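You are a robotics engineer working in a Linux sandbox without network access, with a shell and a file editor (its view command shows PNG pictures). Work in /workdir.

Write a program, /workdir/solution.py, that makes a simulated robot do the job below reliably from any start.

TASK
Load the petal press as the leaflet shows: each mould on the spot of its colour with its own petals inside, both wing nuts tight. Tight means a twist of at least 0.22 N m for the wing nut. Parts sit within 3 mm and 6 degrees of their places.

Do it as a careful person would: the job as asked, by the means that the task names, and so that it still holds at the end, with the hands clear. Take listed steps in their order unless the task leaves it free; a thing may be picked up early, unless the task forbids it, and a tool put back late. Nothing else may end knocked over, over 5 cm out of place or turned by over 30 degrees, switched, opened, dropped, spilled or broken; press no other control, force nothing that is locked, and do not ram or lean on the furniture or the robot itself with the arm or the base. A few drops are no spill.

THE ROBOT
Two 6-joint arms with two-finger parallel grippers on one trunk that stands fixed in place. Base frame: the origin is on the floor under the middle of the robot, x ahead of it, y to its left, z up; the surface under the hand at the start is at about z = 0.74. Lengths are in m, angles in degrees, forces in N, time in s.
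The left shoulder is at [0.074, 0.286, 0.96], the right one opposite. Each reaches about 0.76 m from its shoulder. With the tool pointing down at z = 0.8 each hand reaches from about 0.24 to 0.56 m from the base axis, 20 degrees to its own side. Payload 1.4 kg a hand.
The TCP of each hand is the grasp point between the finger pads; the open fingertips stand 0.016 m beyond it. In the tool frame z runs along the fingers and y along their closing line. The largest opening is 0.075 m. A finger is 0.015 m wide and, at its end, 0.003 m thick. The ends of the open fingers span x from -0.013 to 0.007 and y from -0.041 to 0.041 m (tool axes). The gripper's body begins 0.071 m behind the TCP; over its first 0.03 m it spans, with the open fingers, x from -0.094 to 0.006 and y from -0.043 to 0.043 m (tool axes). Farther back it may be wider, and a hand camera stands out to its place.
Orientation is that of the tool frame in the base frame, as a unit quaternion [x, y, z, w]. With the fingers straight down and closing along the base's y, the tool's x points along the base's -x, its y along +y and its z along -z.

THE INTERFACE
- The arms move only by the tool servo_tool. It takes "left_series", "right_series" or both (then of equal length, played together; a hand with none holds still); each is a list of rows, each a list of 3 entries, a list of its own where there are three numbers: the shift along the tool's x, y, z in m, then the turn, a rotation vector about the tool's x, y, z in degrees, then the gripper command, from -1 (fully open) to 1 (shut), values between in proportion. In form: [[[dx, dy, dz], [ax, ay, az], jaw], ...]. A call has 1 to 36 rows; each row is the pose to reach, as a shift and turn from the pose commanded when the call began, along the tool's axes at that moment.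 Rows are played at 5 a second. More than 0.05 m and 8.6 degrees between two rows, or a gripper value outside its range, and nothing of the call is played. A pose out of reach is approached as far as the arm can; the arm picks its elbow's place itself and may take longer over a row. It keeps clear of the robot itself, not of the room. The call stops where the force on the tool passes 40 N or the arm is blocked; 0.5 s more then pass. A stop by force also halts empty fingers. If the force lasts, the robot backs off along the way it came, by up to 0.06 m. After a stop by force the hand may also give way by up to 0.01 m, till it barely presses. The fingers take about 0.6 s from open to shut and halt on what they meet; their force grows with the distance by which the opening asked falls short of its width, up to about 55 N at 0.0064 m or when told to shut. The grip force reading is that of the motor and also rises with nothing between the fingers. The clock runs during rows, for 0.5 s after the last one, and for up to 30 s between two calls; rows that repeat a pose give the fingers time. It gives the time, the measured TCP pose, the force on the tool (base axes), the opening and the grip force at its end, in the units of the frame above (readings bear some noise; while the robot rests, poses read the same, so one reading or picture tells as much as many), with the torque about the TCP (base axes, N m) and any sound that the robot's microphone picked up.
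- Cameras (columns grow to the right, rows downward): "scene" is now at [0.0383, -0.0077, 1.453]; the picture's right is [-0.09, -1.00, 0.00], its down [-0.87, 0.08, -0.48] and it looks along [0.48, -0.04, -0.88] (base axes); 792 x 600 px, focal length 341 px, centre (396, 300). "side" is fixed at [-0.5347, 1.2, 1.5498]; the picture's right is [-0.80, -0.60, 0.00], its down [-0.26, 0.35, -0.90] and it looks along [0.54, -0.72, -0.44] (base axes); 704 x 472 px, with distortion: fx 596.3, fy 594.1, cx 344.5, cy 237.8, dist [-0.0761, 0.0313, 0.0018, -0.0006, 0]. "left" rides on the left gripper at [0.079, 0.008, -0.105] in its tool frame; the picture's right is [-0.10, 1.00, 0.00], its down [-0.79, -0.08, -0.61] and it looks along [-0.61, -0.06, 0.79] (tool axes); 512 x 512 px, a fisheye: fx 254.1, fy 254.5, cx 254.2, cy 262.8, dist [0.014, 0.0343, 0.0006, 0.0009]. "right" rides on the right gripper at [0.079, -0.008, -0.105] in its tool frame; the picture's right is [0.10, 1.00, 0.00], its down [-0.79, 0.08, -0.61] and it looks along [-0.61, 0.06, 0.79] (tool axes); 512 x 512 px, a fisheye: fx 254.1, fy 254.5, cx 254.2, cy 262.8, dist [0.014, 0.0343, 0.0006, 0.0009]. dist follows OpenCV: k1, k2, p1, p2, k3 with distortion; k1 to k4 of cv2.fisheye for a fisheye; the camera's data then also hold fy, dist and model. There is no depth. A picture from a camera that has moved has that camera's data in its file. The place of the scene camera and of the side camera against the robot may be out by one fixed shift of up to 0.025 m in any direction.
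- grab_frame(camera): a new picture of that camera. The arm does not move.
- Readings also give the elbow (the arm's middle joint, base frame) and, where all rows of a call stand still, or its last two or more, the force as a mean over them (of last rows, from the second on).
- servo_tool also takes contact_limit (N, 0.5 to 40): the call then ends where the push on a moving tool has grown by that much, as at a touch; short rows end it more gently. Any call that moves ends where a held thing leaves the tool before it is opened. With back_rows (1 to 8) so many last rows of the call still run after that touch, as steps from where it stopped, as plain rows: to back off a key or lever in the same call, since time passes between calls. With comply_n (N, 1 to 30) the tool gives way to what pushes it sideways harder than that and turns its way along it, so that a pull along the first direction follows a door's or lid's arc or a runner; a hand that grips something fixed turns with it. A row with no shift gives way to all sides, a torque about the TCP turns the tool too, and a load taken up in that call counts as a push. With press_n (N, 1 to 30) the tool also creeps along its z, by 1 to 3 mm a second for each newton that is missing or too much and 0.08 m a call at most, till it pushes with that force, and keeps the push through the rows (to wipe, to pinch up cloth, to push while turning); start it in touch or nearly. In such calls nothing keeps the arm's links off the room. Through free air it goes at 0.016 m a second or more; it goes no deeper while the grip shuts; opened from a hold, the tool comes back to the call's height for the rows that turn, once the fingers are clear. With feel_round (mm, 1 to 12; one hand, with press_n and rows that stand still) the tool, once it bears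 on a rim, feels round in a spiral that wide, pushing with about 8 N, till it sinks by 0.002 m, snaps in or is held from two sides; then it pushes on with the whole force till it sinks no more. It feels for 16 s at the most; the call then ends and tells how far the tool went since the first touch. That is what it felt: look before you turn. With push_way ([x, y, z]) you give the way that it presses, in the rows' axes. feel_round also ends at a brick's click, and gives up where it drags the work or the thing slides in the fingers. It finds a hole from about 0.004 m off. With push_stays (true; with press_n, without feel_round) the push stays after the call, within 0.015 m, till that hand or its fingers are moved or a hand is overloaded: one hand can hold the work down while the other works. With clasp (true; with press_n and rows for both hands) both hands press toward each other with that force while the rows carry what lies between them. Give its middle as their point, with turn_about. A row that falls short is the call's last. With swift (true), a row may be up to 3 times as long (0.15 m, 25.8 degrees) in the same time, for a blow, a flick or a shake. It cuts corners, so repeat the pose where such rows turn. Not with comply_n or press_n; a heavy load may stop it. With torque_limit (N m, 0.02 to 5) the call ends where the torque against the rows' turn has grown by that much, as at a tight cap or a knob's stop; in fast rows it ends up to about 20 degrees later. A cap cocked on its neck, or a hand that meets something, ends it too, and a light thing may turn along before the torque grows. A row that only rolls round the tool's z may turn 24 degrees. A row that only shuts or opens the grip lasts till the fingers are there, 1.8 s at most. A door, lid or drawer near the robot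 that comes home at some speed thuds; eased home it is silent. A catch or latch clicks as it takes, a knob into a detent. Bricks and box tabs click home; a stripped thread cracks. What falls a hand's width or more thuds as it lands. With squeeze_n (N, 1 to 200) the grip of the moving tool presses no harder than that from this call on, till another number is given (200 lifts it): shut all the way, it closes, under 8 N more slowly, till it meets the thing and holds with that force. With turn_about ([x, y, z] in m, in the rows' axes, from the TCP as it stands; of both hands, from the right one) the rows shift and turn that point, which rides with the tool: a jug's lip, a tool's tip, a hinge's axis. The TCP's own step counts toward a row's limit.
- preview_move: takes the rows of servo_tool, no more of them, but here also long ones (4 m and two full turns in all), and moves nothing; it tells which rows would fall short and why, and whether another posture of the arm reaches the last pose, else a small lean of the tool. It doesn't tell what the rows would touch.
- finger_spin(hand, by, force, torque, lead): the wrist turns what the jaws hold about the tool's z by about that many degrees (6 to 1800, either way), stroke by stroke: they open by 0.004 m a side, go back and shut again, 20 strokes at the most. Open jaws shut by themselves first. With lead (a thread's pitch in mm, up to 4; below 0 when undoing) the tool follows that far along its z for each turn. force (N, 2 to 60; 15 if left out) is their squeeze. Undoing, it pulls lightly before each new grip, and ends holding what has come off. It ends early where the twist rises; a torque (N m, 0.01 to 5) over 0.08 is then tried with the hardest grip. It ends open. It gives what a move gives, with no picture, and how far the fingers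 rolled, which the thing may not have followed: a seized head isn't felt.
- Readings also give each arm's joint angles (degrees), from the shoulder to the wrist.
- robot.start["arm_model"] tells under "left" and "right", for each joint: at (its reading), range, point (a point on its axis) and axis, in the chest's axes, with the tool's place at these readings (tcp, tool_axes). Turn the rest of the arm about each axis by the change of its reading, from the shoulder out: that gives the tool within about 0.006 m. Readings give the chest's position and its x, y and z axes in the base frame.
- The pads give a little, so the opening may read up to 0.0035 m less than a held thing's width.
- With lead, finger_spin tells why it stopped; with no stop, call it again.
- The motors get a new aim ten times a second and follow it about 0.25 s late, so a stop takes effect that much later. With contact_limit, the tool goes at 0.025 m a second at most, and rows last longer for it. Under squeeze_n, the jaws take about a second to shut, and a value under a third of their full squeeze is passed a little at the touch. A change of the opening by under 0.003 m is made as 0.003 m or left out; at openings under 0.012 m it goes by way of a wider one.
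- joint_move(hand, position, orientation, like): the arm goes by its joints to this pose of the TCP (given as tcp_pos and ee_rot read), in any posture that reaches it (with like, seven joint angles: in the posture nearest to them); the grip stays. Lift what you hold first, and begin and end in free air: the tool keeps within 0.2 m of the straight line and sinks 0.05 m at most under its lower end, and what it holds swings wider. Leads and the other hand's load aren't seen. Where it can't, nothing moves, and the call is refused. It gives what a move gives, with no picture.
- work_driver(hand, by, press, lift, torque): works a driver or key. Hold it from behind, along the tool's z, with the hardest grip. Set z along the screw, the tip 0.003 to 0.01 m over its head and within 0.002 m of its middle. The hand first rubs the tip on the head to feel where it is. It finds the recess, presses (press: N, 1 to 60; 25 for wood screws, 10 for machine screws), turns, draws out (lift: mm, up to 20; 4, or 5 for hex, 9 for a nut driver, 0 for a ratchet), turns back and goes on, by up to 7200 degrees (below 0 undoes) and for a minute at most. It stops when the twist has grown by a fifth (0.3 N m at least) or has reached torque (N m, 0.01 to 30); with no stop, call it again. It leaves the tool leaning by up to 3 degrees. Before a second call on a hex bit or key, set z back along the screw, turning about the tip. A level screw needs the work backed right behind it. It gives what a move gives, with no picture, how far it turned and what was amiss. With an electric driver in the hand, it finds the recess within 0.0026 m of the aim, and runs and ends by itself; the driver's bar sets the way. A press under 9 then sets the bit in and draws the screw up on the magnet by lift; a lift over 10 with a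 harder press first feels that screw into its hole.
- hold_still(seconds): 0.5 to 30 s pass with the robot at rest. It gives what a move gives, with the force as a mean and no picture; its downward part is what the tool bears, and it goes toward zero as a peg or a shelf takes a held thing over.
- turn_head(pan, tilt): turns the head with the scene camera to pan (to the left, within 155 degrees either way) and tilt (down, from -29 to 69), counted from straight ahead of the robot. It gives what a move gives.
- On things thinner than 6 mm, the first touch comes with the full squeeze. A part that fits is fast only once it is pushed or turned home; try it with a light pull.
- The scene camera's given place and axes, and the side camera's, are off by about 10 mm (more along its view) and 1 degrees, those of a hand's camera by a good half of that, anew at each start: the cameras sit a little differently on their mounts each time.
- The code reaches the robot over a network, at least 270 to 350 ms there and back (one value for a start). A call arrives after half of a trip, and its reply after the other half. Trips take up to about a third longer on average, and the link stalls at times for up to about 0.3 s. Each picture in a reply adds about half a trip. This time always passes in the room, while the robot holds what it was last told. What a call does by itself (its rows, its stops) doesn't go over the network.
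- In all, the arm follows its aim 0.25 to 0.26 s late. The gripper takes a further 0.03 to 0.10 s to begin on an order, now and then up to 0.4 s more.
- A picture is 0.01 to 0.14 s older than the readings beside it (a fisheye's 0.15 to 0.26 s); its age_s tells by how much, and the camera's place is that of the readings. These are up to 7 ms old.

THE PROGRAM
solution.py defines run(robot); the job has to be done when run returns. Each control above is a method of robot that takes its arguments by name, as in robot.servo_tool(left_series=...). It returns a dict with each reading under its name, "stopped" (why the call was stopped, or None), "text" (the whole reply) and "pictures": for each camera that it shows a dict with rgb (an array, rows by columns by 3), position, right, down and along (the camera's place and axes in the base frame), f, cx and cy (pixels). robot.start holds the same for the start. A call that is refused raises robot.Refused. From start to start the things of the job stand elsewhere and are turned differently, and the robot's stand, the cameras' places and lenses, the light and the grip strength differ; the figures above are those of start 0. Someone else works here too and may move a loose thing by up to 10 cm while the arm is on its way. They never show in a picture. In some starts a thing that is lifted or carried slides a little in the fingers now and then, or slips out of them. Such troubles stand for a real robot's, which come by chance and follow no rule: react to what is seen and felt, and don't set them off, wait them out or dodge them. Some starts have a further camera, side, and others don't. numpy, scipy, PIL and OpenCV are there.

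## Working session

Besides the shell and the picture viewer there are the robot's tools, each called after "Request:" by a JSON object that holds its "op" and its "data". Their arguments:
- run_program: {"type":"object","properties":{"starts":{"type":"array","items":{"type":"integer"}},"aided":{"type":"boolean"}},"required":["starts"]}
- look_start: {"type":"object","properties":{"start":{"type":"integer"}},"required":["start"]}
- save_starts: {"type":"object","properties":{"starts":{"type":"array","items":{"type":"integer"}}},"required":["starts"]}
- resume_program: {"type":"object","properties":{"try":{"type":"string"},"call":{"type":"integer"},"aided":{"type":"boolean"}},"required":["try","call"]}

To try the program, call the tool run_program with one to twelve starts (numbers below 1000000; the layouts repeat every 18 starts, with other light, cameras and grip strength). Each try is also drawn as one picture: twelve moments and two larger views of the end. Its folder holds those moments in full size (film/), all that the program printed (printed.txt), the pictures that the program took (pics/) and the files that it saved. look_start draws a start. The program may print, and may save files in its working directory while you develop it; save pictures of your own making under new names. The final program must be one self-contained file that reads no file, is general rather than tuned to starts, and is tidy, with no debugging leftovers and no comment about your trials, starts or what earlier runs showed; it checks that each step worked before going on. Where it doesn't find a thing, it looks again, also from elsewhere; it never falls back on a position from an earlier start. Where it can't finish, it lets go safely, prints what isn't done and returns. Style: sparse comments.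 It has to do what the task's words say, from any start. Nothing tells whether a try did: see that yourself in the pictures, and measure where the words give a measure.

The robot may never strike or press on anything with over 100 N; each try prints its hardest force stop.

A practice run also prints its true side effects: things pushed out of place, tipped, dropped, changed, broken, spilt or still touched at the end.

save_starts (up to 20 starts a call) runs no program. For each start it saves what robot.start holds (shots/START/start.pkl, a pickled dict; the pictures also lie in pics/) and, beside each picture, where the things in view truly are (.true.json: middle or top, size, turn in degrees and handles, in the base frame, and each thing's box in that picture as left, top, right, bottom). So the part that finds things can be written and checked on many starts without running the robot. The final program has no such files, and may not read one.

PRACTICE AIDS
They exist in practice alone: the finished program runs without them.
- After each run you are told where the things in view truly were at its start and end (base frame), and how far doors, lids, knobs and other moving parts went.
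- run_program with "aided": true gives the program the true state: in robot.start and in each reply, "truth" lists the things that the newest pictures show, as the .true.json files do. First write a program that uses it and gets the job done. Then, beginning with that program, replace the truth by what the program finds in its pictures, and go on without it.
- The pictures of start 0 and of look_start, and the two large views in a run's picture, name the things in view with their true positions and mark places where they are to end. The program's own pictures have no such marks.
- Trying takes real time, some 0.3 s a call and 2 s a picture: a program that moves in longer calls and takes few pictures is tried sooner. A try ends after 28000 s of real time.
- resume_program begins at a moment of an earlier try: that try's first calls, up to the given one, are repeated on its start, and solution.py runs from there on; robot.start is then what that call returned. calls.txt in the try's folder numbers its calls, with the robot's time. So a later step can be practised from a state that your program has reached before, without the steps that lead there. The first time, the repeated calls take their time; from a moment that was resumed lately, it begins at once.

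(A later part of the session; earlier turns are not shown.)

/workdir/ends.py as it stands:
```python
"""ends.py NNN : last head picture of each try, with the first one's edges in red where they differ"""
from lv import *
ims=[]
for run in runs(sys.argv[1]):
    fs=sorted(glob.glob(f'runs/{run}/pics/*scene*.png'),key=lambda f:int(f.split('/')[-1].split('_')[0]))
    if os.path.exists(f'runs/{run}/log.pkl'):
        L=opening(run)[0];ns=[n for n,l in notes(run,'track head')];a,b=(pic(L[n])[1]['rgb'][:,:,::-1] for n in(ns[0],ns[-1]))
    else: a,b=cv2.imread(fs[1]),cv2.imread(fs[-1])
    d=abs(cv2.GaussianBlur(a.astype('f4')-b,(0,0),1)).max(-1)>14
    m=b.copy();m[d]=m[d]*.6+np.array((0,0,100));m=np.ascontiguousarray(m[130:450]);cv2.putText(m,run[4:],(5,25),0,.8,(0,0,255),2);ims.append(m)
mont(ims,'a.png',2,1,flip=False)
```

Request:
{"op": "run_program", "data": {"starts": [58,60,65,68,70,71,57,76,78,83,86,88], "aided": true}}

```text
start 58: the program ran to its end; ended at 2461 s after 836 calls; force stops 0; side effects: none; picture: runs/019_start58/film.png
truly, at the start (base frame, m): petal press base middle [0.408, -0.109, 0.782], turned -89.0 degrees; white lower mould middle [0.491, 0.115, 0.753], turned -69.0 degrees; cosmos petal stack middle [0.34, -0.365, 0.759], turned -83.0 degrees; white mould lid middle [0.268, 0.258, 0.747], turned 170.0 degrees; blue lower mould middle [0.408, 0.106, 0.753], turned -97.0 degrees; rose petal stack middle [0.355, -0.468, 0.759], turned -83.0 degrees; blue mould lid middle [0.235, 0.359, 0.747], turned -22.0 degrees; teal lower mould middle [0.523, 0.258, 0.753], turned -117.0 degrees; poppy petal stack middle [0.335, -0.313, 0.759], turned -83.0 degrees; teal mould lid middle [0.292, 0.155, 0.747], turned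 125.0 degrees; yellow lower mould middle [0.317, 0.353, 0.753], turned -44.0 degrees; lily petal stack middle [0.348, -0.416, 0.759], turned -83.0 degrees; yellow mould lid middle [0.416, 0.198, 0.747], turned 6.0 degrees; clamp bar middle [0.262, -0.126, 0.747], turned -92.0 degrees; stop sleeve middle [0.248, -0.502, 0.757], turned -48.0 degrees; thick washer middle [0.318, -0.178, 0.743], turned 46.0 degrees
truly, at the end (base frame, m): petal press base middle [0.408, -0.109, 0.782], turned -89.0 degrees; white lower mould middle [0.408, -0.036, 0.769], turned -89.0 degrees; cosmos petal stack middle [0.409, -0.036, 0.771], turned -90.0 degrees; white mould lid middle [0.408, -0.036, 0.782], turned -89.0 degrees; blue lower mould middle [0.408, -0.085, 0.769], turned -90.0 degrees; rose petal stack middle [0.409, -0.085, 0.771], turned -90.0 degrees; blue mould lid middle [0.408, -0.085, 0.782], turned -90.0 degrees; teal lower mould middle [0.408, -0.134, 0.769], turned -90.0 degrees; poppy petal stack middle [0.41, -0.134, 0.771], turned -90.0 degrees; teal mould lid middle [0.408, -0.134, 0.782], turned -90.0 degrees; yellow lower mould middle [0.409, -0.184, 0.769], turned -89.0 degrees; lily petal stack middle [0.41, -0.184, 0.771], turned -89.0 degrees; yellow mould lid middle [0.409, -0.184, 0.782], turned -90.0 degrees; clamp bar middle [0.408, -0.11, 0.797], turned -90.0 degrees; stop sleeve middle [0.407, 0.014, 0.773], turned 160.0 degrees; thick washer middle [0.407, 0.014, 0.806], turned 110.0 degrees
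[] t 2460
real 4311 cpu 198 calls 836

start 60: the program ran to its end; ended at 3026 s after 1071 calls; force stops 0; side effects: none; picture: runs/019_start60/film.png
truly, at the start (base frame, m): petal press base middle [0.5, -0.15, 0.782], turned -90.0 degrees; white lower mould middle [0.627, 0.232, 0.753], turned -93.0 degrees; cosmos petal stack middle [0.487, -0.392, 0.759], turned -97.0 degrees; white mould lid middle [0.37, 0.013, 0.747], turned 158.0 degrees; blue lower mould middle [0.473, 0.054, 0.753], turned 2.0 degrees; rose petal stack middle [0.476, -0.496, 0.759], turned -97.0 degrees; blue mould lid middle [0.529, 0.15, 0.747], turned -10.0 degrees; teal lower mould middle [0.51, 0.281, 0.753], turned 146.0 degrees; poppy petal stack middle [0.494, -0.341, 0.759], turned -97.0 degrees; teal mould lid middle [0.381, 0.094, 0.747], turned -88.0 degrees; yellow lower mould middle [0.344, 0.299, 0.753], turned -95.0 degrees; lily petal stack middle [0.481, -0.444, 0.759], turned -97.0 degrees; yellow mould lid middle [0.378, 0.194, 0.747], turned 179.0 degrees; clamp bar middle [0.368, -0.194, 0.747], turned -88.0 degrees; stop sleeve middle [0.533, -0.601, 0.757], turned 97.0 degrees; thick washer middle [0.37, -0.599, 0.743], turned -162.0 degrees
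truly, at the end (base frame, m): petal press base middle [0.5, -0.15, 0.782], turned -90.0 degrees; white lower mould middle [0.5, -0.076, 0.769], turned -90.0 degrees; cosmos petal stack middle [0.499, -0.076, 0.771], turned -90.0 degrees; white mould lid middle [0.499, -0.076, 0.782], turned -90.0 degrees; blue lower mould middle [0.5, -0.126, 0.769], turned -90.0 degrees; rose petal stack middle [0.501, -0.126, 0.771], turned -89.0 degrees; blue mould lid middle [0.5, -0.126, 0.782], turned -90.0 degrees; teal lower mould middle [0.5, -0.175, 0.769], turned -90.0 degrees; poppy petal stack middle [0.502, -0.176, 0.771], turned -90.0 degrees; teal mould lid middle [0.501, -0.175, 0.782], turned -90.0 degrees; yellow lower mould middle [0.5, -0.224, 0.769], turned -90.0 degrees; lily petal stack middle [0.502, -0.224, 0.771], turned -92.0 degrees; yellow mould lid middle [0.5, -0.224, 0.782], turned -90.0 degrees; clamp bar middle [0.499, -0.15, 0.797], turned -90.0 degrees; stop sleeve middle [0.5, -0.274, 0.773], turned -8.0 degrees; thick washer middle [0.499, -0.026, 0.806], turned -61.0 degrees
[] t 3025
real 5442 cpu 228 calls 1071

start 65: the program ran to its end; ended at 2330 s after 805 calls; force stops 0; side effects: none; picture: runs/019_start65/film.png
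truly, at the start (base frame, m): petal press base middle [0.405, -0.031, 0.782], turned -96.0 degrees; white lower mould middle [0.521, 0.276, 0.753], turned -149.0 degrees; cosmos petal stack middle [0.37, -0.393, 0.759], turned -77.0 degrees; white mould lid middle [0.249, 0.153, 0.747], turned 20.0 degrees; blue lower mould middle [0.551, 0.177, 0.753], turned -3.0 degrees; rose petal stack middle [0.395, -0.494, 0.759], turned -77.0 degrees; blue mould lid middle [0.318, 0.321, 0.747], turned 176.0 degrees; teal lower mould middle [0.397, 0.341, 0.753], turned -75.0 degrees; poppy petal stack middle [0.36, -0.342, 0.759], turned -77.0 degrees; teal mould lid middle [0.259, 0.238, 0.747], turned -24.0 degrees; yellow lower mould middle [0.408, 0.157, 0.753], turned -89.0 degrees; lily petal stack middle [0.382, -0.444, 0.759], turned -77.0 degrees; yellow mould lid middle [0.235, 0.349, 0.747], turned -35.0 degrees; clamp bar middle [0.273, -0.163, 0.747], turned -87.0 degrees; stop sleeve middle [0.535, -0.442, 0.757], turned -77.0 degrees; thick washer middle [0.279, -0.397, 0.743], turned -110.0 degrees
truly, at the end (base frame, m): petal press base middle [0.405, -0.031, 0.782], turned -96.0 degrees; white lower mould middle [0.412, 0.042, 0.769], turned -96.0 degrees; cosmos petal stack middle [0.413, 0.043, 0.771], turned -97.0 degrees; white mould lid middle [0.412, 0.043, 0.782], turned -97.0 degrees; blue lower mould middle [0.408, -0.007, 0.769], turned -96.0 degrees; rose petal stack middle [0.409, -0.007, 0.771], turned -94.0 degrees; blue mould lid middle [0.408, -0.008, 0.782], turned -96.0 degrees; teal lower mould middle [0.403, -0.056, 0.769], turned -96.0 degrees; poppy petal stack middle [0.404, -0.055, 0.771], turned -95.0 degrees; teal mould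 lid middle [0.403, -0.056, 0.782], turned -96.0 degrees; yellow lower mould middle [0.396, -0.105, 0.769], turned -96.0 degrees; lily petal stack middle [0.397, -0.106, 0.771], turned -97.0 degrees; yellow mould lid middle [0.396, -0.106, 0.782], turned -96.0 degrees; clamp bar middle [0.404, -0.031, 0.797], turned -96.0 degrees; stop sleeve middle [0.419, 0.092, 0.773], turned -158.0 degrees; thick washer middle [0.391, -0.154, 0.806], turned 48.0 degrees
[] t 2330
real 4295 cpu 186 calls 805

start 68: the program ran to its end; ended at 2745 s after 996 calls; force stops 0; side effects: none; picture: runs/019_start68/film.png
truly, at the start (base frame, m): petal press base middle [0.507, -0.006, 0.782], turned -89.0 degrees; white lower mould middle [0.344, 0.453, 0.753], turned -21.0 degrees; cosmos petal stack middle [0.497, -0.285, 0.759], turned -99.0 degrees; white mould lid middle [0.337, 0.249, 0.747], turned 89.0 degrees; blue lower mould middle [0.419, 0.184, 0.753], turned 93.0 degrees; rose petal stack middle [0.483, -0.388, 0.759], turned -99.0 degrees; blue mould lid middle [0.477, 0.403, 0.747], turned -155.0 degrees; teal lower mould middle [0.609, 0.317, 0.753], turned -102.0 degrees; poppy petal stack middle [0.507, -0.234, 0.759], turned -99.0 degrees; teal mould lid middle [0.619, 0.404, 0.747], turned -159.0 degrees; yellow lower mould middle [0.475, 0.303, 0.753], turned 48.0 degrees; lily petal stack middle [0.49, -0.337, 0.759], turned -99.0 degrees; yellow mould lid middle [0.363, 0.358, 0.747], turned -173.0 degrees; clamp bar middle [0.409, -0.044, 0.747], turned 91.0 degrees; stop sleeve middle [0.659, -0.434, 0.757], turned 127.0 degrees; thick washer middle [0.349, -0.132, 0.743], turned 74.0 degrees
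truly, at the end (base frame, m): petal press base middle [0.507, -0.006, 0.782], turned -89.0 degrees; white lower mould middle [0.505, 0.068, 0.769], turned -89.0 degrees; cosmos petal stack middle [0.505, 0.067, 0.771], turned -89.0 degrees; white mould lid middle [0.505, 0.068, 0.782], turned -89.0 degrees; blue lower mould middle [0.506, 0.018, 0.769], turned -89.0 degrees; rose petal stack middle [0.507, 0.018, 0.771], turned -91.0 degrees; blue mould lid middle [0.506, 0.018, 0.782], turned -89.0 degrees; teal lower mould middle [0.507, -0.03, 0.769], turned -89.0 degrees; poppy petal stack middle [0.508, -0.029, 0.771], turned -89.0 degrees; teal mould lid middle [0.507, -0.031, 0.782], turned -89.0 degrees; yellow lower mould middle [0.509, -0.08, 0.769], turned -89.0 degrees; lily petal stack middle [0.51, -0.08, 0.771], turned -88.0 degrees; yellow mould lid middle [0.51, -0.08, 0.782], turned -89.0 degrees; clamp bar middle [0.507, -0.005, 0.797], turned 91.0 degrees; stop sleeve middle [0.504, 0.118, 0.773], turned 167.0 degrees; thick washer middle [0.504, 0.119, 0.806], turned -95.0 degrees
[] t 2744
real 4845 cpu 177 calls 996

start 70: the program ran to its end; ended at 1240 s after 418 calls; force stops 0; side effects: none; picture: runs/019_start70/film.png
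truly, at the start (base frame, m): petal press base middle [0.488, -0.075, 0.782], turned -98.0 degrees; white lower mould middle [0.599, 0.379, 0.753], turned -163.0 degrees; cosmos petal stack middle [0.505, -0.324, 0.759], turned -90.0 degrees; white mould lid middle [0.607, 0.228, 0.747], turned -110.0 degrees; blue lower mould middle [0.436, 0.16, 0.753], turned -108.0 degrees; rose petal stack middle [0.507, -0.428, 0.759], turned -90.0 degrees; blue mould lid middle [0.356, 0.383, 0.747], turned -19.0 degrees; teal lower mould middle [0.516, 0.28, 0.753], turned 153.0 degrees; poppy petal stack middle [0.507, -0.272, 0.759], turned -90.0 degrees; teal mould lid middle [0.358, 0.165, 0.747], turned -82.0 degrees; yellow lower mould middle [0.434, 0.244, 0.753], turned 153.0 degrees; lily petal stack middle [0.506, -0.376, 0.759], turned -90.0 degrees; yellow mould lid middle [0.433, 0.344, 0.747], turned 84.0 degrees; clamp bar middle [0.374, -0.057, 0.747], turned 82.0 degrees; stop sleeve middle [0.524, -0.489, 0.757], turned 31.0 degrees; thick washer middle [0.413, -0.359, 0.743], turned -120.0 degrees
truly, at the end (base frame, m): petal press base middle [0.488, -0.075, 0.782], turned -98.0 degrees; white lower mould middle [0.498, -0.001, 0.769], turned -97.0 degrees; cosmos petal stack middle [0.498, -0.001, 0.771], turned -97.0 degrees; white mould lid middle [0.607, 0.228, 0.747], turned -110.0 degrees; blue lower mould middle [0.492, -0.051, 0.769], turned -97.0 degrees; rose petal stack middle [0.494, -0.051, 0.771], turned -97.0 degrees; blue mould lid middle [0.38, 0.441, 0.747], turned -8.0 degrees; teal lower mould middle [0.485, -0.1, 0.769], turned -98.0 degrees; poppy petal stack middle [0.487, -0.101, 0.771], turned -97.0 degrees; teal mould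 lid middle [0.358, 0.165, 0.747], turned -82.0 degrees; yellow lower mould middle [0.478, -0.149, 0.769], turned -98.0 degrees; lily petal stack middle [0.479, -0.148, 0.771], turned -98.0 degrees; yellow mould lid middle [0.433, 0.344, 0.747], turned 84.0 degrees; clamp bar middle [0.374, -0.057, 0.747], turned 82.0 degrees; stop sleeve middle [0.524, -0.489, 0.757], turned 31.0 degrees; thick washer middle [0.413, -0.359, 0.743], turned -120.0 degrees
        ~~~~~~~~~~~~~^^^^^^^^^^^^^^^^^^^^^^^^^^^^^^^^^^^^^^^^^^^^^^
  File "solution.py", line 474, in contrast
    a, b = sample(self.image, uv - gap * normal), sample(self.image, uv + gap * normal)
           ~~~~~~^^^^^^^^^^^^^^^^^^^^^^^^^^^^^^^
  File "solution.py", line 330, in sample
    out = cv2.remap(image, flat_uv, None, cv2.INTER_LINEAR, borderMode=cv2.BORDER_REPLICATE)
cv2.error: OpenCV(4.12.0) /io/opencv/modules/imgproc/src/imgwarp.cpp:1713: error: (-215:Assertion failed) dst.cols < SHRT_MAX && dst.rows < SHRT_MAX && src.cols < SHRT_MAX && src.rows < SHRT_MAX in function 'remap'


real 1831 cpu 132 calls 418

start 71: the program ran to its end; ended at 2438 s after 873 calls; force stops 0; side effects: none; picture: runs/019_start71/film.png
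truly, at the start (base frame, m): petal press base middle [0.41, -0.184, 0.782], turned -91.0 degrees; white lower mould middle [0.339, 0.214, 0.753], turned 115.0 degrees; cosmos petal stack middle [0.416, -0.473, 0.759], turned -84.0 degrees; white mould lid middle [0.266, -0.006, 0.747], turned -91.0 degrees; blue lower mould middle [0.368, 0.054, 0.753], turned -95.0 degrees; rose petal stack middle [0.428, -0.576, 0.759], turned -84.0 degrees; blue mould lid middle [0.286, 0.298, 0.747], turned 113.0 degrees; teal lower mould middle [0.504, 0.191, 0.753], turned 11.0 degrees; poppy petal stack middle [0.412, -0.421, 0.759], turned -84.0 degrees; teal mould lid middle [0.256, 0.102, 0.747], turned -108.0 degrees; yellow lower mould middle [0.406, 0.127, 0.753], turned -166.0 degrees; lily petal stack middle [0.421, -0.525, 0.759], turned -84.0 degrees; yellow mould lid middle [0.529, 0.309, 0.747], turned 80.0 degrees; clamp bar middle [0.306, -0.195, 0.747], turned -81.0 degrees; stop sleeve middle [0.26, -0.383, 0.757], turned -50.0 degrees; thick washer middle [0.331, -0.019, 0.743], turned 85.0 degrees
truly, at the end (base frame, m): petal press base middle [0.41, -0.184, 0.782], turned -91.0 degrees; white lower mould middle [0.411, -0.11, 0.769], turned -91.0 degrees; cosmos petal stack middle [0.41, -0.11, 0.771], turned -92.0 degrees; white mould lid middle [0.411, -0.11, 0.782], turned -91.0 degrees; blue lower mould middle [0.411, -0.158, 0.769], turned -91.0 degrees; rose petal stack middle [0.412, -0.159, 0.771], turned -90.0 degrees; blue mould lid middle [0.411, -0.159, 0.782], turned -91.0 degrees; teal lower mould middle [0.41, -0.208, 0.769], turned -91.0 degrees; poppy petal stack middle [0.412, -0.208, 0.771], turned -91.0 degrees; teal mould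 lid middle [0.409, -0.208, 0.782], turned -91.0 degrees; yellow lower mould middle [0.408, -0.258, 0.769], turned -91.0 degrees; lily petal stack middle [0.408, -0.258, 0.771], turned -91.0 degrees; yellow mould lid middle [0.408, -0.258, 0.782], turned -91.0 degrees; clamp bar middle [0.41, -0.184, 0.797], turned -91.0 degrees; stop sleeve middle [0.413, -0.059, 0.773], turned 143.0 degrees; thick washer middle [0.413, -0.06, 0.806], turned 85.0 degrees
[] t 2438
real 4546 cpu 181 calls 873

start 57: the program ran to its end; ended at 2265 s after 791 calls; force stops 0; side effects: none; picture: runs/019_start57/film.png
truly, at the start (base frame, m): petal press base middle [0.4, -0.15, 0.782], turned -90.0 degrees; white lower mould middle [0.487, 0.3, 0.753], turned 155.0 degrees; cosmos petal stack middle [0.303, -0.422, 0.759], turned -74.0 degrees; white mould lid middle [0.29, -0.231, 0.747], turned -20.0 degrees; blue lower mould middle [0.4, 0.035, 0.753], turned -94.0 degrees; rose petal stack middle [0.333, -0.522, 0.759], turned -74.0 degrees; blue mould lid middle [0.34, 0.298, 0.747], turned -76.0 degrees; teal lower mould middle [0.44, 0.214, 0.753], turned 158.0 degrees; poppy petal stack middle [0.291, -0.372, 0.759], turned -74.0 degrees; teal mould lid middle [0.495, 0.114, 0.747], turned -153.0 degrees; yellow lower mould middle [0.387, 0.136, 0.753], turned -88.0 degrees; lily petal stack middle [0.318, -0.472, 0.759], turned -74.0 degrees; yellow mould lid middle [0.308, 0.088, 0.747], turned -140.0 degrees; clamp bar middle [0.234, 0.021, 0.747], turned -90.0 degrees; stop sleeve middle [0.315, -0.154, 0.757], turned -32.0 degrees; thick washer middle [0.218, -0.474, 0.743], turned 43.0 degrees
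truly, at the end (base frame, m): petal press base middle [0.4, -0.15, 0.782], turned -90.0 degrees; white lower mould middle [0.4, -0.075, 0.769], turned -90.0 degrees; cosmos petal stack middle [0.401, -0.075, 0.771], turned -90.0 degrees; white mould lid middle [0.401, -0.075, 0.782], turned -90.0 degrees; blue lower mould middle [0.4, -0.125, 0.769], turned -90.0 degrees; rose petal stack middle [0.402, -0.125, 0.771], turned -90.0 degrees; blue mould lid middle [0.401, -0.125, 0.782], turned -90.0 degrees; teal lower mould middle [0.4, -0.175, 0.769], turned -90.0 degrees; poppy petal stack middle [0.402, -0.175, 0.771], turned -90.0 degrees; teal mould lid middle [0.4, -0.175, 0.782], turned -90.0 degrees; yellow lower mould middle [0.4, -0.225, 0.769], turned -90.0 degrees; lily petal stack middle [0.402, -0.225, 0.771], turned -90.0 degrees; yellow mould lid middle [0.401, -0.225, 0.782], turned -90.0 degrees; clamp bar middle [0.4, -0.15, 0.797], turned -90.0 degrees; stop sleeve middle [0.401, -0.026, 0.773], turned 148.0 degrees; thick washer middle [0.4, -0.026, 0.806], turned 113.0 degrees
[] t 2264
real 4196 cpu 169 calls 791

start 76: the program ran to its end; ended at 2719 s after 915 calls; force stops 0; side effects: none; picture: runs/019_start76/film.png
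truly, at the start (base frame, m): petal press base middle [0.408, -0.109, 0.782], turned -89.0 degrees; white lower mould middle [0.491, 0.115, 0.753], turned -69.0 degrees; cosmos petal stack middle [0.34, -0.365, 0.759], turned -83.0 degrees; white mould lid middle [0.268, 0.258, 0.747], turned 170.0 degrees; blue lower mould middle [0.408, 0.106, 0.753], turned -97.0 degrees; rose petal stack middle [0.355, -0.468, 0.759], turned -83.0 degrees; blue mould lid middle [0.235, 0.359, 0.747], turned -22.0 degrees; teal lower mould middle [0.523, 0.258, 0.753], turned -117.0 degrees; poppy petal stack middle [0.335, -0.313, 0.759], turned -83.0 degrees; teal mould lid middle [0.292, 0.155, 0.747], turned 125.0 degrees; yellow lower mould middle [0.317, 0.353, 0.753], turned -44.0 degrees; lily petal stack middle [0.348, -0.416, 0.759], turned -83.0 degrees; yellow mould lid middle [0.416, 0.198, 0.747], turned 6.0 degrees; clamp bar middle [0.262, -0.126, 0.747], turned -92.0 degrees; stop sleeve middle [0.248, -0.502, 0.757], turned -48.0 degrees; thick washer middle [0.318, -0.178, 0.743], turned 46.0 degrees
truly, at the end (base frame, m): petal press base middle [0.408, -0.109, 0.782], turned -89.0 degrees; white lower mould middle [0.408, -0.036, 0.769], turned -89.0 degrees; cosmos petal stack middle [0.407, -0.037, 0.771], turned -89.0 degrees; white mould lid middle [0.408, -0.036, 0.782], turned -89.0 degrees; blue lower mould middle [0.408, -0.085, 0.769], turned -90.0 degrees; rose petal stack middle [0.409, -0.085, 0.771], turned -89.0 degrees; blue mould lid middle [0.408, -0.085, 0.782], turned -90.0 degrees; teal lower mould middle [0.408, -0.135, 0.769], turned -89.0 degrees; poppy petal stack middle [0.41, -0.134, 0.771], turned -88.0 degrees; teal mould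 lid middle [0.408, -0.135, 0.782], turned -90.0 degrees; yellow lower mould middle [0.408, -0.183, 0.769], turned -89.0 degrees; lily petal stack middle [0.408, -0.183, 0.771], turned -90.0 degrees; yellow mould lid middle [0.408, -0.183, 0.782], turned -89.0 degrees; clamp bar middle [0.408, -0.11, 0.797], turned -90.0 degrees; stop sleeve middle [0.409, -0.233, 0.773], turned 131.0 degrees; thick washer middle [0.407, 0.015, 0.806], turned 115.0 degrees
[] t 2719
real 4838 cpu 217 calls 915

start 78: the program ran to its end; ended at 2648 s after 974 calls; force stops 0; side effects: none; picture: runs/019_start78/film.png
truly, at the start (base frame, m): petal press base middle [0.5, -0.15, 0.782], turned -90.0 degrees; white lower mould middle [0.627, 0.232, 0.753], turned -93.0 degrees; cosmos petal stack middle [0.487, -0.392, 0.759], turned -97.0 degrees; white mould lid middle [0.37, 0.013, 0.747], turned 158.0 degrees; blue lower mould middle [0.473, 0.054, 0.753], turned 2.0 degrees; rose petal stack middle [0.476, -0.496, 0.759], turned -97.0 degrees; blue mould lid middle [0.529, 0.15, 0.747], turned -10.0 degrees; teal lower mould middle [0.51, 0.281, 0.753], turned 146.0 degrees; poppy petal stack middle [0.494, -0.341, 0.759], turned -97.0 degrees; teal mould lid middle [0.381, 0.094, 0.747], turned -88.0 degrees; yellow lower mould middle [0.344, 0.299, 0.753], turned -95.0 degrees; lily petal stack middle [0.481, -0.444, 0.759], turned -97.0 degrees; yellow mould lid middle [0.378, 0.194, 0.747], turned 179.0 degrees; clamp bar middle [0.368, -0.194, 0.747], turned -88.0 degrees; stop sleeve middle [0.533, -0.601, 0.757], turned 97.0 degrees; thick washer middle [0.37, -0.599, 0.743], turned -162.0 degrees
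truly, at the end (base frame, m): petal press base middle [0.5, -0.15, 0.782], turned -90.0 degrees; white lower mould middle [0.499, -0.076, 0.769], turned -90.0 degrees; cosmos petal stack middle [0.499, -0.077, 0.771], turned -89.0 degrees; white mould lid middle [0.499, -0.077, 0.782], turned -90.0 degrees; blue lower mould middle [0.5, -0.125, 0.769], turned -90.0 degrees; rose petal stack middle [0.502, -0.125, 0.771], turned -90.0 degrees; blue mould lid middle [0.5, -0.125, 0.782], turned -90.0 degrees; teal lower mould middle [0.5, -0.175, 0.769], turned -91.0 degrees; poppy petal stack middle [0.502, -0.175, 0.771], turned -91.0 degrees; teal mould lid middle [0.5, -0.176, 0.782], turned -92.0 degrees; yellow lower mould middle [0.5, -0.225, 0.769], turned -90.0 degrees; lily petal stack middle [0.5, -0.226, 0.771], turned -90.0 degrees; yellow mould lid middle [0.5, -0.225, 0.782], turned -90.0 degrees; clamp bar middle [0.5, -0.149, 0.797], turned -90.0 degrees; stop sleeve middle [0.5, -0.274, 0.773], turned -8.0 degrees; thick washer middle [0.5, -0.026, 0.806], turned -148.0 degrees
[] t 2648
real 4714 cpu 191 calls 974

start 83: the program ran to its end; ended at 2521 s after 844 calls; force stops 0; side effects: none; picture: runs/019_start83/film.png
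truly, at the start (base frame, m): petal press base middle [0.405, -0.031, 0.782], turned -96.0 degrees; white lower mould middle [0.521, 0.276, 0.753], turned -149.0 degrees; cosmos petal stack middle [0.37, -0.393, 0.759], turned -77.0 degrees; white mould lid middle [0.249, 0.153, 0.747], turned 20.0 degrees; blue lower mould middle [0.551, 0.177, 0.753], turned -3.0 degrees; rose petal stack middle [0.395, -0.494, 0.759], turned -77.0 degrees; blue mould lid middle [0.318, 0.321, 0.747], turned 176.0 degrees; teal lower mould middle [0.397, 0.341, 0.753], turned -75.0 degrees; poppy petal stack middle [0.36, -0.342, 0.759], turned -77.0 degrees; teal mould lid middle [0.259, 0.238, 0.747], turned -24.0 degrees; yellow lower mould middle [0.408, 0.157, 0.753], turned -89.0 degrees; lily petal stack middle [0.382, -0.444, 0.759], turned -77.0 degrees; yellow mould lid middle [0.235, 0.349, 0.747], turned -35.0 degrees; clamp bar middle [0.273, -0.163, 0.747], turned -87.0 degrees; stop sleeve middle [0.535, -0.442, 0.757], turned -77.0 degrees; thick washer middle [0.279, -0.397, 0.743], turned -110.0 degrees
truly, at the end (base frame, m): petal press base middle [0.405, -0.031, 0.782], turned -96.0 degrees; white lower mould middle [0.413, 0.042, 0.769], turned -96.0 degrees; cosmos petal stack middle [0.414, 0.041, 0.771], turned -95.0 degrees; white mould lid middle [0.413, 0.042, 0.782], turned -96.0 degrees; blue lower mould middle [0.408, -0.007, 0.769], turned -97.0 degrees; rose petal stack middle [0.409, -0.007, 0.771], turned -97.0 degrees; blue mould lid middle [0.408, -0.007, 0.782], turned -97.0 degrees; teal lower mould middle [0.402, -0.056, 0.769], turned -97.0 degrees; poppy petal stack middle [0.404, -0.056, 0.771], turned -97.0 degrees; teal mould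 lid middle [0.403, -0.056, 0.782], turned -97.0 degrees; yellow lower mould middle [0.396, -0.105, 0.769], turned -96.0 degrees; lily petal stack middle [0.396, -0.105, 0.771], turned -97.0 degrees; yellow mould lid middle [0.396, -0.105, 0.782], turned -96.0 degrees; clamp bar middle [0.405, -0.031, 0.797], turned 84.0 degrees; stop sleeve middle [0.419, 0.092, 0.773], turned -157.0 degrees; thick washer middle [0.391, -0.154, 0.806], turned 49.0 degrees
[] t 2521
real 4564 cpu 213 calls 844

start 86: the program ran to its end; ended at 2884 s after 987 calls; force stops 0; side effects: none; picture: runs/019_start86/film.png
truly, at the start (base frame, m): petal press base middle [0.507, -0.006, 0.782], turned -89.0 degrees; white lower mould middle [0.344, 0.453, 0.753], turned -21.0 degrees; cosmos petal stack middle [0.497, -0.285, 0.759], turned -99.0 degrees; white mould lid middle [0.337, 0.249, 0.747], turned 89.0 degrees; blue lower mould middle [0.419, 0.184, 0.753], turned 93.0 degrees; rose petal stack middle [0.483, -0.388, 0.759], turned -99.0 degrees; blue mould lid middle [0.477, 0.403, 0.747], turned -155.0 degrees; teal lower mould middle [0.609, 0.317, 0.753], turned -102.0 degrees; poppy petal stack middle [0.507, -0.234, 0.759], turned -99.0 degrees; teal mould lid middle [0.619, 0.404, 0.747], turned -159.0 degrees; yellow lower mould middle [0.475, 0.303, 0.753], turned 48.0 degrees; lily petal stack middle [0.49, -0.337, 0.759], turned -99.0 degrees; yellow mould lid middle [0.363, 0.358, 0.747], turned -173.0 degrees; clamp bar middle [0.409, -0.044, 0.747], turned 91.0 degrees; stop sleeve middle [0.659, -0.434, 0.757], turned 127.0 degrees; thick washer middle [0.349, -0.132, 0.743], turned 74.0 degrees
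truly, at the end (base frame, m): petal press base middle [0.507, -0.006, 0.782], turned -89.0 degrees; white lower mould middle [0.505, 0.068, 0.769], turned -89.0 degrees; cosmos petal stack middle [0.504, 0.068, 0.771], turned -88.0 degrees; white mould lid middle [0.504, 0.068, 0.782], turned -89.0 degrees; blue lower mould middle [0.507, 0.018, 0.769], turned -89.0 degrees; rose petal stack middle [0.508, 0.018, 0.771], turned -89.0 degrees; blue mould lid middle [0.507, 0.018, 0.782], turned -89.0 degrees; teal lower mould middle [0.507, -0.031, 0.769], turned -89.0 degrees; poppy petal stack middle [0.508, -0.03, 0.771], turned -89.0 degrees; teal mould lid middle [0.507, -0.031, 0.782], turned -89.0 degrees; yellow lower mould middle [0.509, -0.08, 0.769], turned -89.0 degrees; lily petal stack middle [0.51, -0.079, 0.771], turned -89.0 degrees; yellow mould lid middle [0.508, -0.079, 0.782], turned -88.0 degrees; clamp bar middle [0.506, -0.005, 0.797], turned 91.0 degrees; stop sleeve middle [0.504, 0.118, 0.773], turned 172.0 degrees; thick washer middle [0.503, 0.118, 0.806], turned 121.0 degrees
[] t 2883
real 5308 cpu 288 calls 987

start 88: the program ran to its end; ended at 2691 s after 941 calls; force stops 0; side effects: none; picture: runs/019_start88/film.png
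truly, at the start (base frame, m): petal press base middle [0.488, -0.075, 0.782], turned -98.0 degrees; white lower mould middle [0.599, 0.379, 0.753], turned -163.0 degrees; cosmos petal stack middle [0.505, -0.324, 0.759], turned -90.0 degrees; white mould lid middle [0.607, 0.228, 0.747], turned -110.0 degrees; blue lower mould middle [0.436, 0.16, 0.753], turned -108.0 degrees; rose petal stack middle [0.507, -0.428, 0.759], turned -90.0 degrees; blue mould lid middle [0.356, 0.383, 0.747], turned -19.0 degrees; teal lower mould middle [0.516, 0.28, 0.753], turned 153.0 degrees; poppy petal stack middle [0.507, -0.272, 0.759], turned -90.0 degrees; teal mould lid middle [0.358, 0.165, 0.747], turned -82.0 degrees; yellow lower mould middle [0.434, 0.244, 0.753], turned 153.0 degrees; lily petal stack middle [0.506, -0.376, 0.759], turned -90.0 degrees; yellow mould lid middle [0.433, 0.344, 0.747], turned 84.0 degrees; clamp bar middle [0.374, -0.057, 0.747], turned 82.0 degrees; stop sleeve middle [0.524, -0.489, 0.757], turned 31.0 degrees; thick washer middle [0.413, -0.359, 0.743], turned -120.0 degrees
truly, at the end (base frame, m): petal press base middle [0.488, -0.075, 0.782], turned -98.0 degrees; white lower mould middle [0.498, -0.002, 0.769], turned -98.0 degrees; cosmos petal stack middle [0.497, -0.002, 0.771], turned -100.0 degrees; white mould lid middle [0.497, -0.002, 0.782], turned -98.0 degrees; blue lower mould middle [0.492, -0.051, 0.769], turned -98.0 degrees; rose petal stack middle [0.493, -0.052, 0.771], turned -97.0 degrees; blue mould lid middle [0.492, -0.052, 0.782], turned -98.0 degrees; teal lower mould middle [0.485, -0.101, 0.769], turned -98.0 degrees; poppy petal stack middle [0.487, -0.101, 0.771], turned -97.0 degrees; teal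 mould lid middle [0.485, -0.101, 0.782], turned -98.0 degrees; yellow lower mould middle [0.478, -0.149, 0.769], turned -98.0 degrees; lily petal stack middle [0.478, -0.149, 0.771], turned -98.0 degrees; yellow mould lid middle [0.478, -0.148, 0.782], turned -98.0 degrees; clamp bar middle [0.489, -0.075, 0.797], turned 82.0 degrees; stop sleeve middle [0.506, 0.047, 0.773], turned 114.0 degrees; thick washer middle [0.472, -0.198, 0.806], turned -84.0 degrees
[] t 2690
real 4684 cpu 167 calls 941
```

```bash
cd /workdir && tail -40 runs/019_start70/notes.txt | cut -c1-200; python sm.py 019 | grep -o "== [0-9]*\|<[^>]*>" | tr '\n' ' ' | sed 's/== /\n== /g'; python ends.py 019
```

```text
  File "solution.py", line 2100, in step
    self.place(self.failures[-1])
    ~~~~~~~~~~^^^^^^^^^^^^^^^^^^^
  File "solution.py", line 1995, in place
    self.pick(move)
    ~~~~~~~~~^^^^^^
  File "solution.py", line 1878, in pick
    self.gripped(arm, body, move.grip, self.grasp(arm, body, move.grip))
                                       ~~~~~~~~~~^^^^^^^^^^^^^^^^^^^^^^
  File "solution.py", line 1851, in grasp
    off = self.reach_round(arm, body, grip, 1.25 if body.fallen() else 1)
  File "solution.py", line 1841, in reach_round
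    self.sight(arm, body)
    ~~~~~~~~~~^^^^^^^^^^^
  File "solution.py", line 1816, in sight
    self.bench.look(arm, body)
    ~~~~~~~~~~~~~~~^^^^^^^^^^^
  File "solution.py", line 1419, in look
    gone = set(gone) - {b for b in self.parts if not b.known and self.seek(top, b, 0.66, arm.screens)}
                                                                 ~~~~~~~~~^^^^^^^^^^^^^^^^^^^^^^^^^^^
  File "solution.py", line 1322, in seek
    free = likeliest(top.find_fallen(body, area, things))
  File "solution.py", line 822, in likeliest
    return max(matches, key=lambda found: found.score, default=Found(0.0, None))
  File "solution.py", line 987, in find_fallen
    rough.append(snap(self.view, shape, T, others, 9 * MM, 2.8 * turns * DEG))
                 ~~~~^^^^^^^^^^^^^^^^^^^^^^^^^^^^^^^^^^^^^^^^^^^^^^^^^^^^^^^^
  File "solution.py", line 1003, in snap
    fits = view.sweep(edges, [T], middle, trials, max(1.2, 0.9 * step / pixel))
  File "solution.py", line 485, in sweep
    return self.contrast(edges, moved, normal.astype(np.float32), gap) @ edges.weight / edges.weight.sum()
           ~~~~~~~~~~~~~^^^^^^^^^^^^^^^^^^^^^^^^^^^^^^^^^^^^^^^^^^^^^^
  File "solution.py", line 474, in contrast
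    a, b = sample(self.image, uv - gap * normal), sample(self.image, uv + gap * normal)
           ~~~~~~^^^^^^^^^^^^^^^^^^^^^^^^^^^^^^^
  File "solution.py", line 330, in sample
    out = cv2.remap(image, flat_uv, None, cv2.INTER_LINEAR, borderMode=cv2.BORDER_REPLICATE)
cv2.error: OpenCV(4.12.0) /io/opencv/modules/imgproc/src/imgwarp.cpp:1713: error: (-215:Assertion failed) dst.cols < SHRT_MAX && dst.rows < SHRT_MAX && src.cols < SHRT_MAX && src.rows < SHRT_MAX in fu



== 57 <The press loaded and tight.> 
== 58 <bM not seated> <N2 not as it was> <The press loaded and tight.> 
== 60 <tM not as it was> <fingers do not get round tM> <things have moved near tP> <right arm stopped in row 16 (right hand): held thing left to> <tL has slipped out> <right arm stopped in row 5 (right hand): held thing left too> <The press loaded and tight.> 
== 65 <tM not as it was> <The press loaded and tight.> 
== 68 <yP does not go in> <right arm stopped in row 6 (right hand): held thing left too> <right arm stopped in row 10 (right hand): held thing left to> <The press loaded and tight.> 
== 70 <wP not seated> <grip on wP failed> <grip on wP failed> <grip on wP failed> <bL not as it was> 
== 71 <yM not as it was> <left arm stopped in row 7 (left hand): held thing left tool> <The press loaded and tight.> 
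== 76 <bM not seated> <tL not as it was> <left arm stopped in row 5 (left hand): held thing left tool> <right arm stopped in row 5 (right hand): held thing left too> <The press loaded and tight.> 
== 78 <wM not as it was> <fingers do not get round N2> <fingers do not get round N2> <The press loaded and tight.> 
== 83 <bM has slipped out> <BAR not as it was> <The press loaded and tight.> 
== 86 <yM not as it was> <wP does not go in> <The press loaded and tight.> 
== 88 <grip on yM failed> <yM not as it was> <fingers do not get round tM> <The press loaded and tight.> 
```

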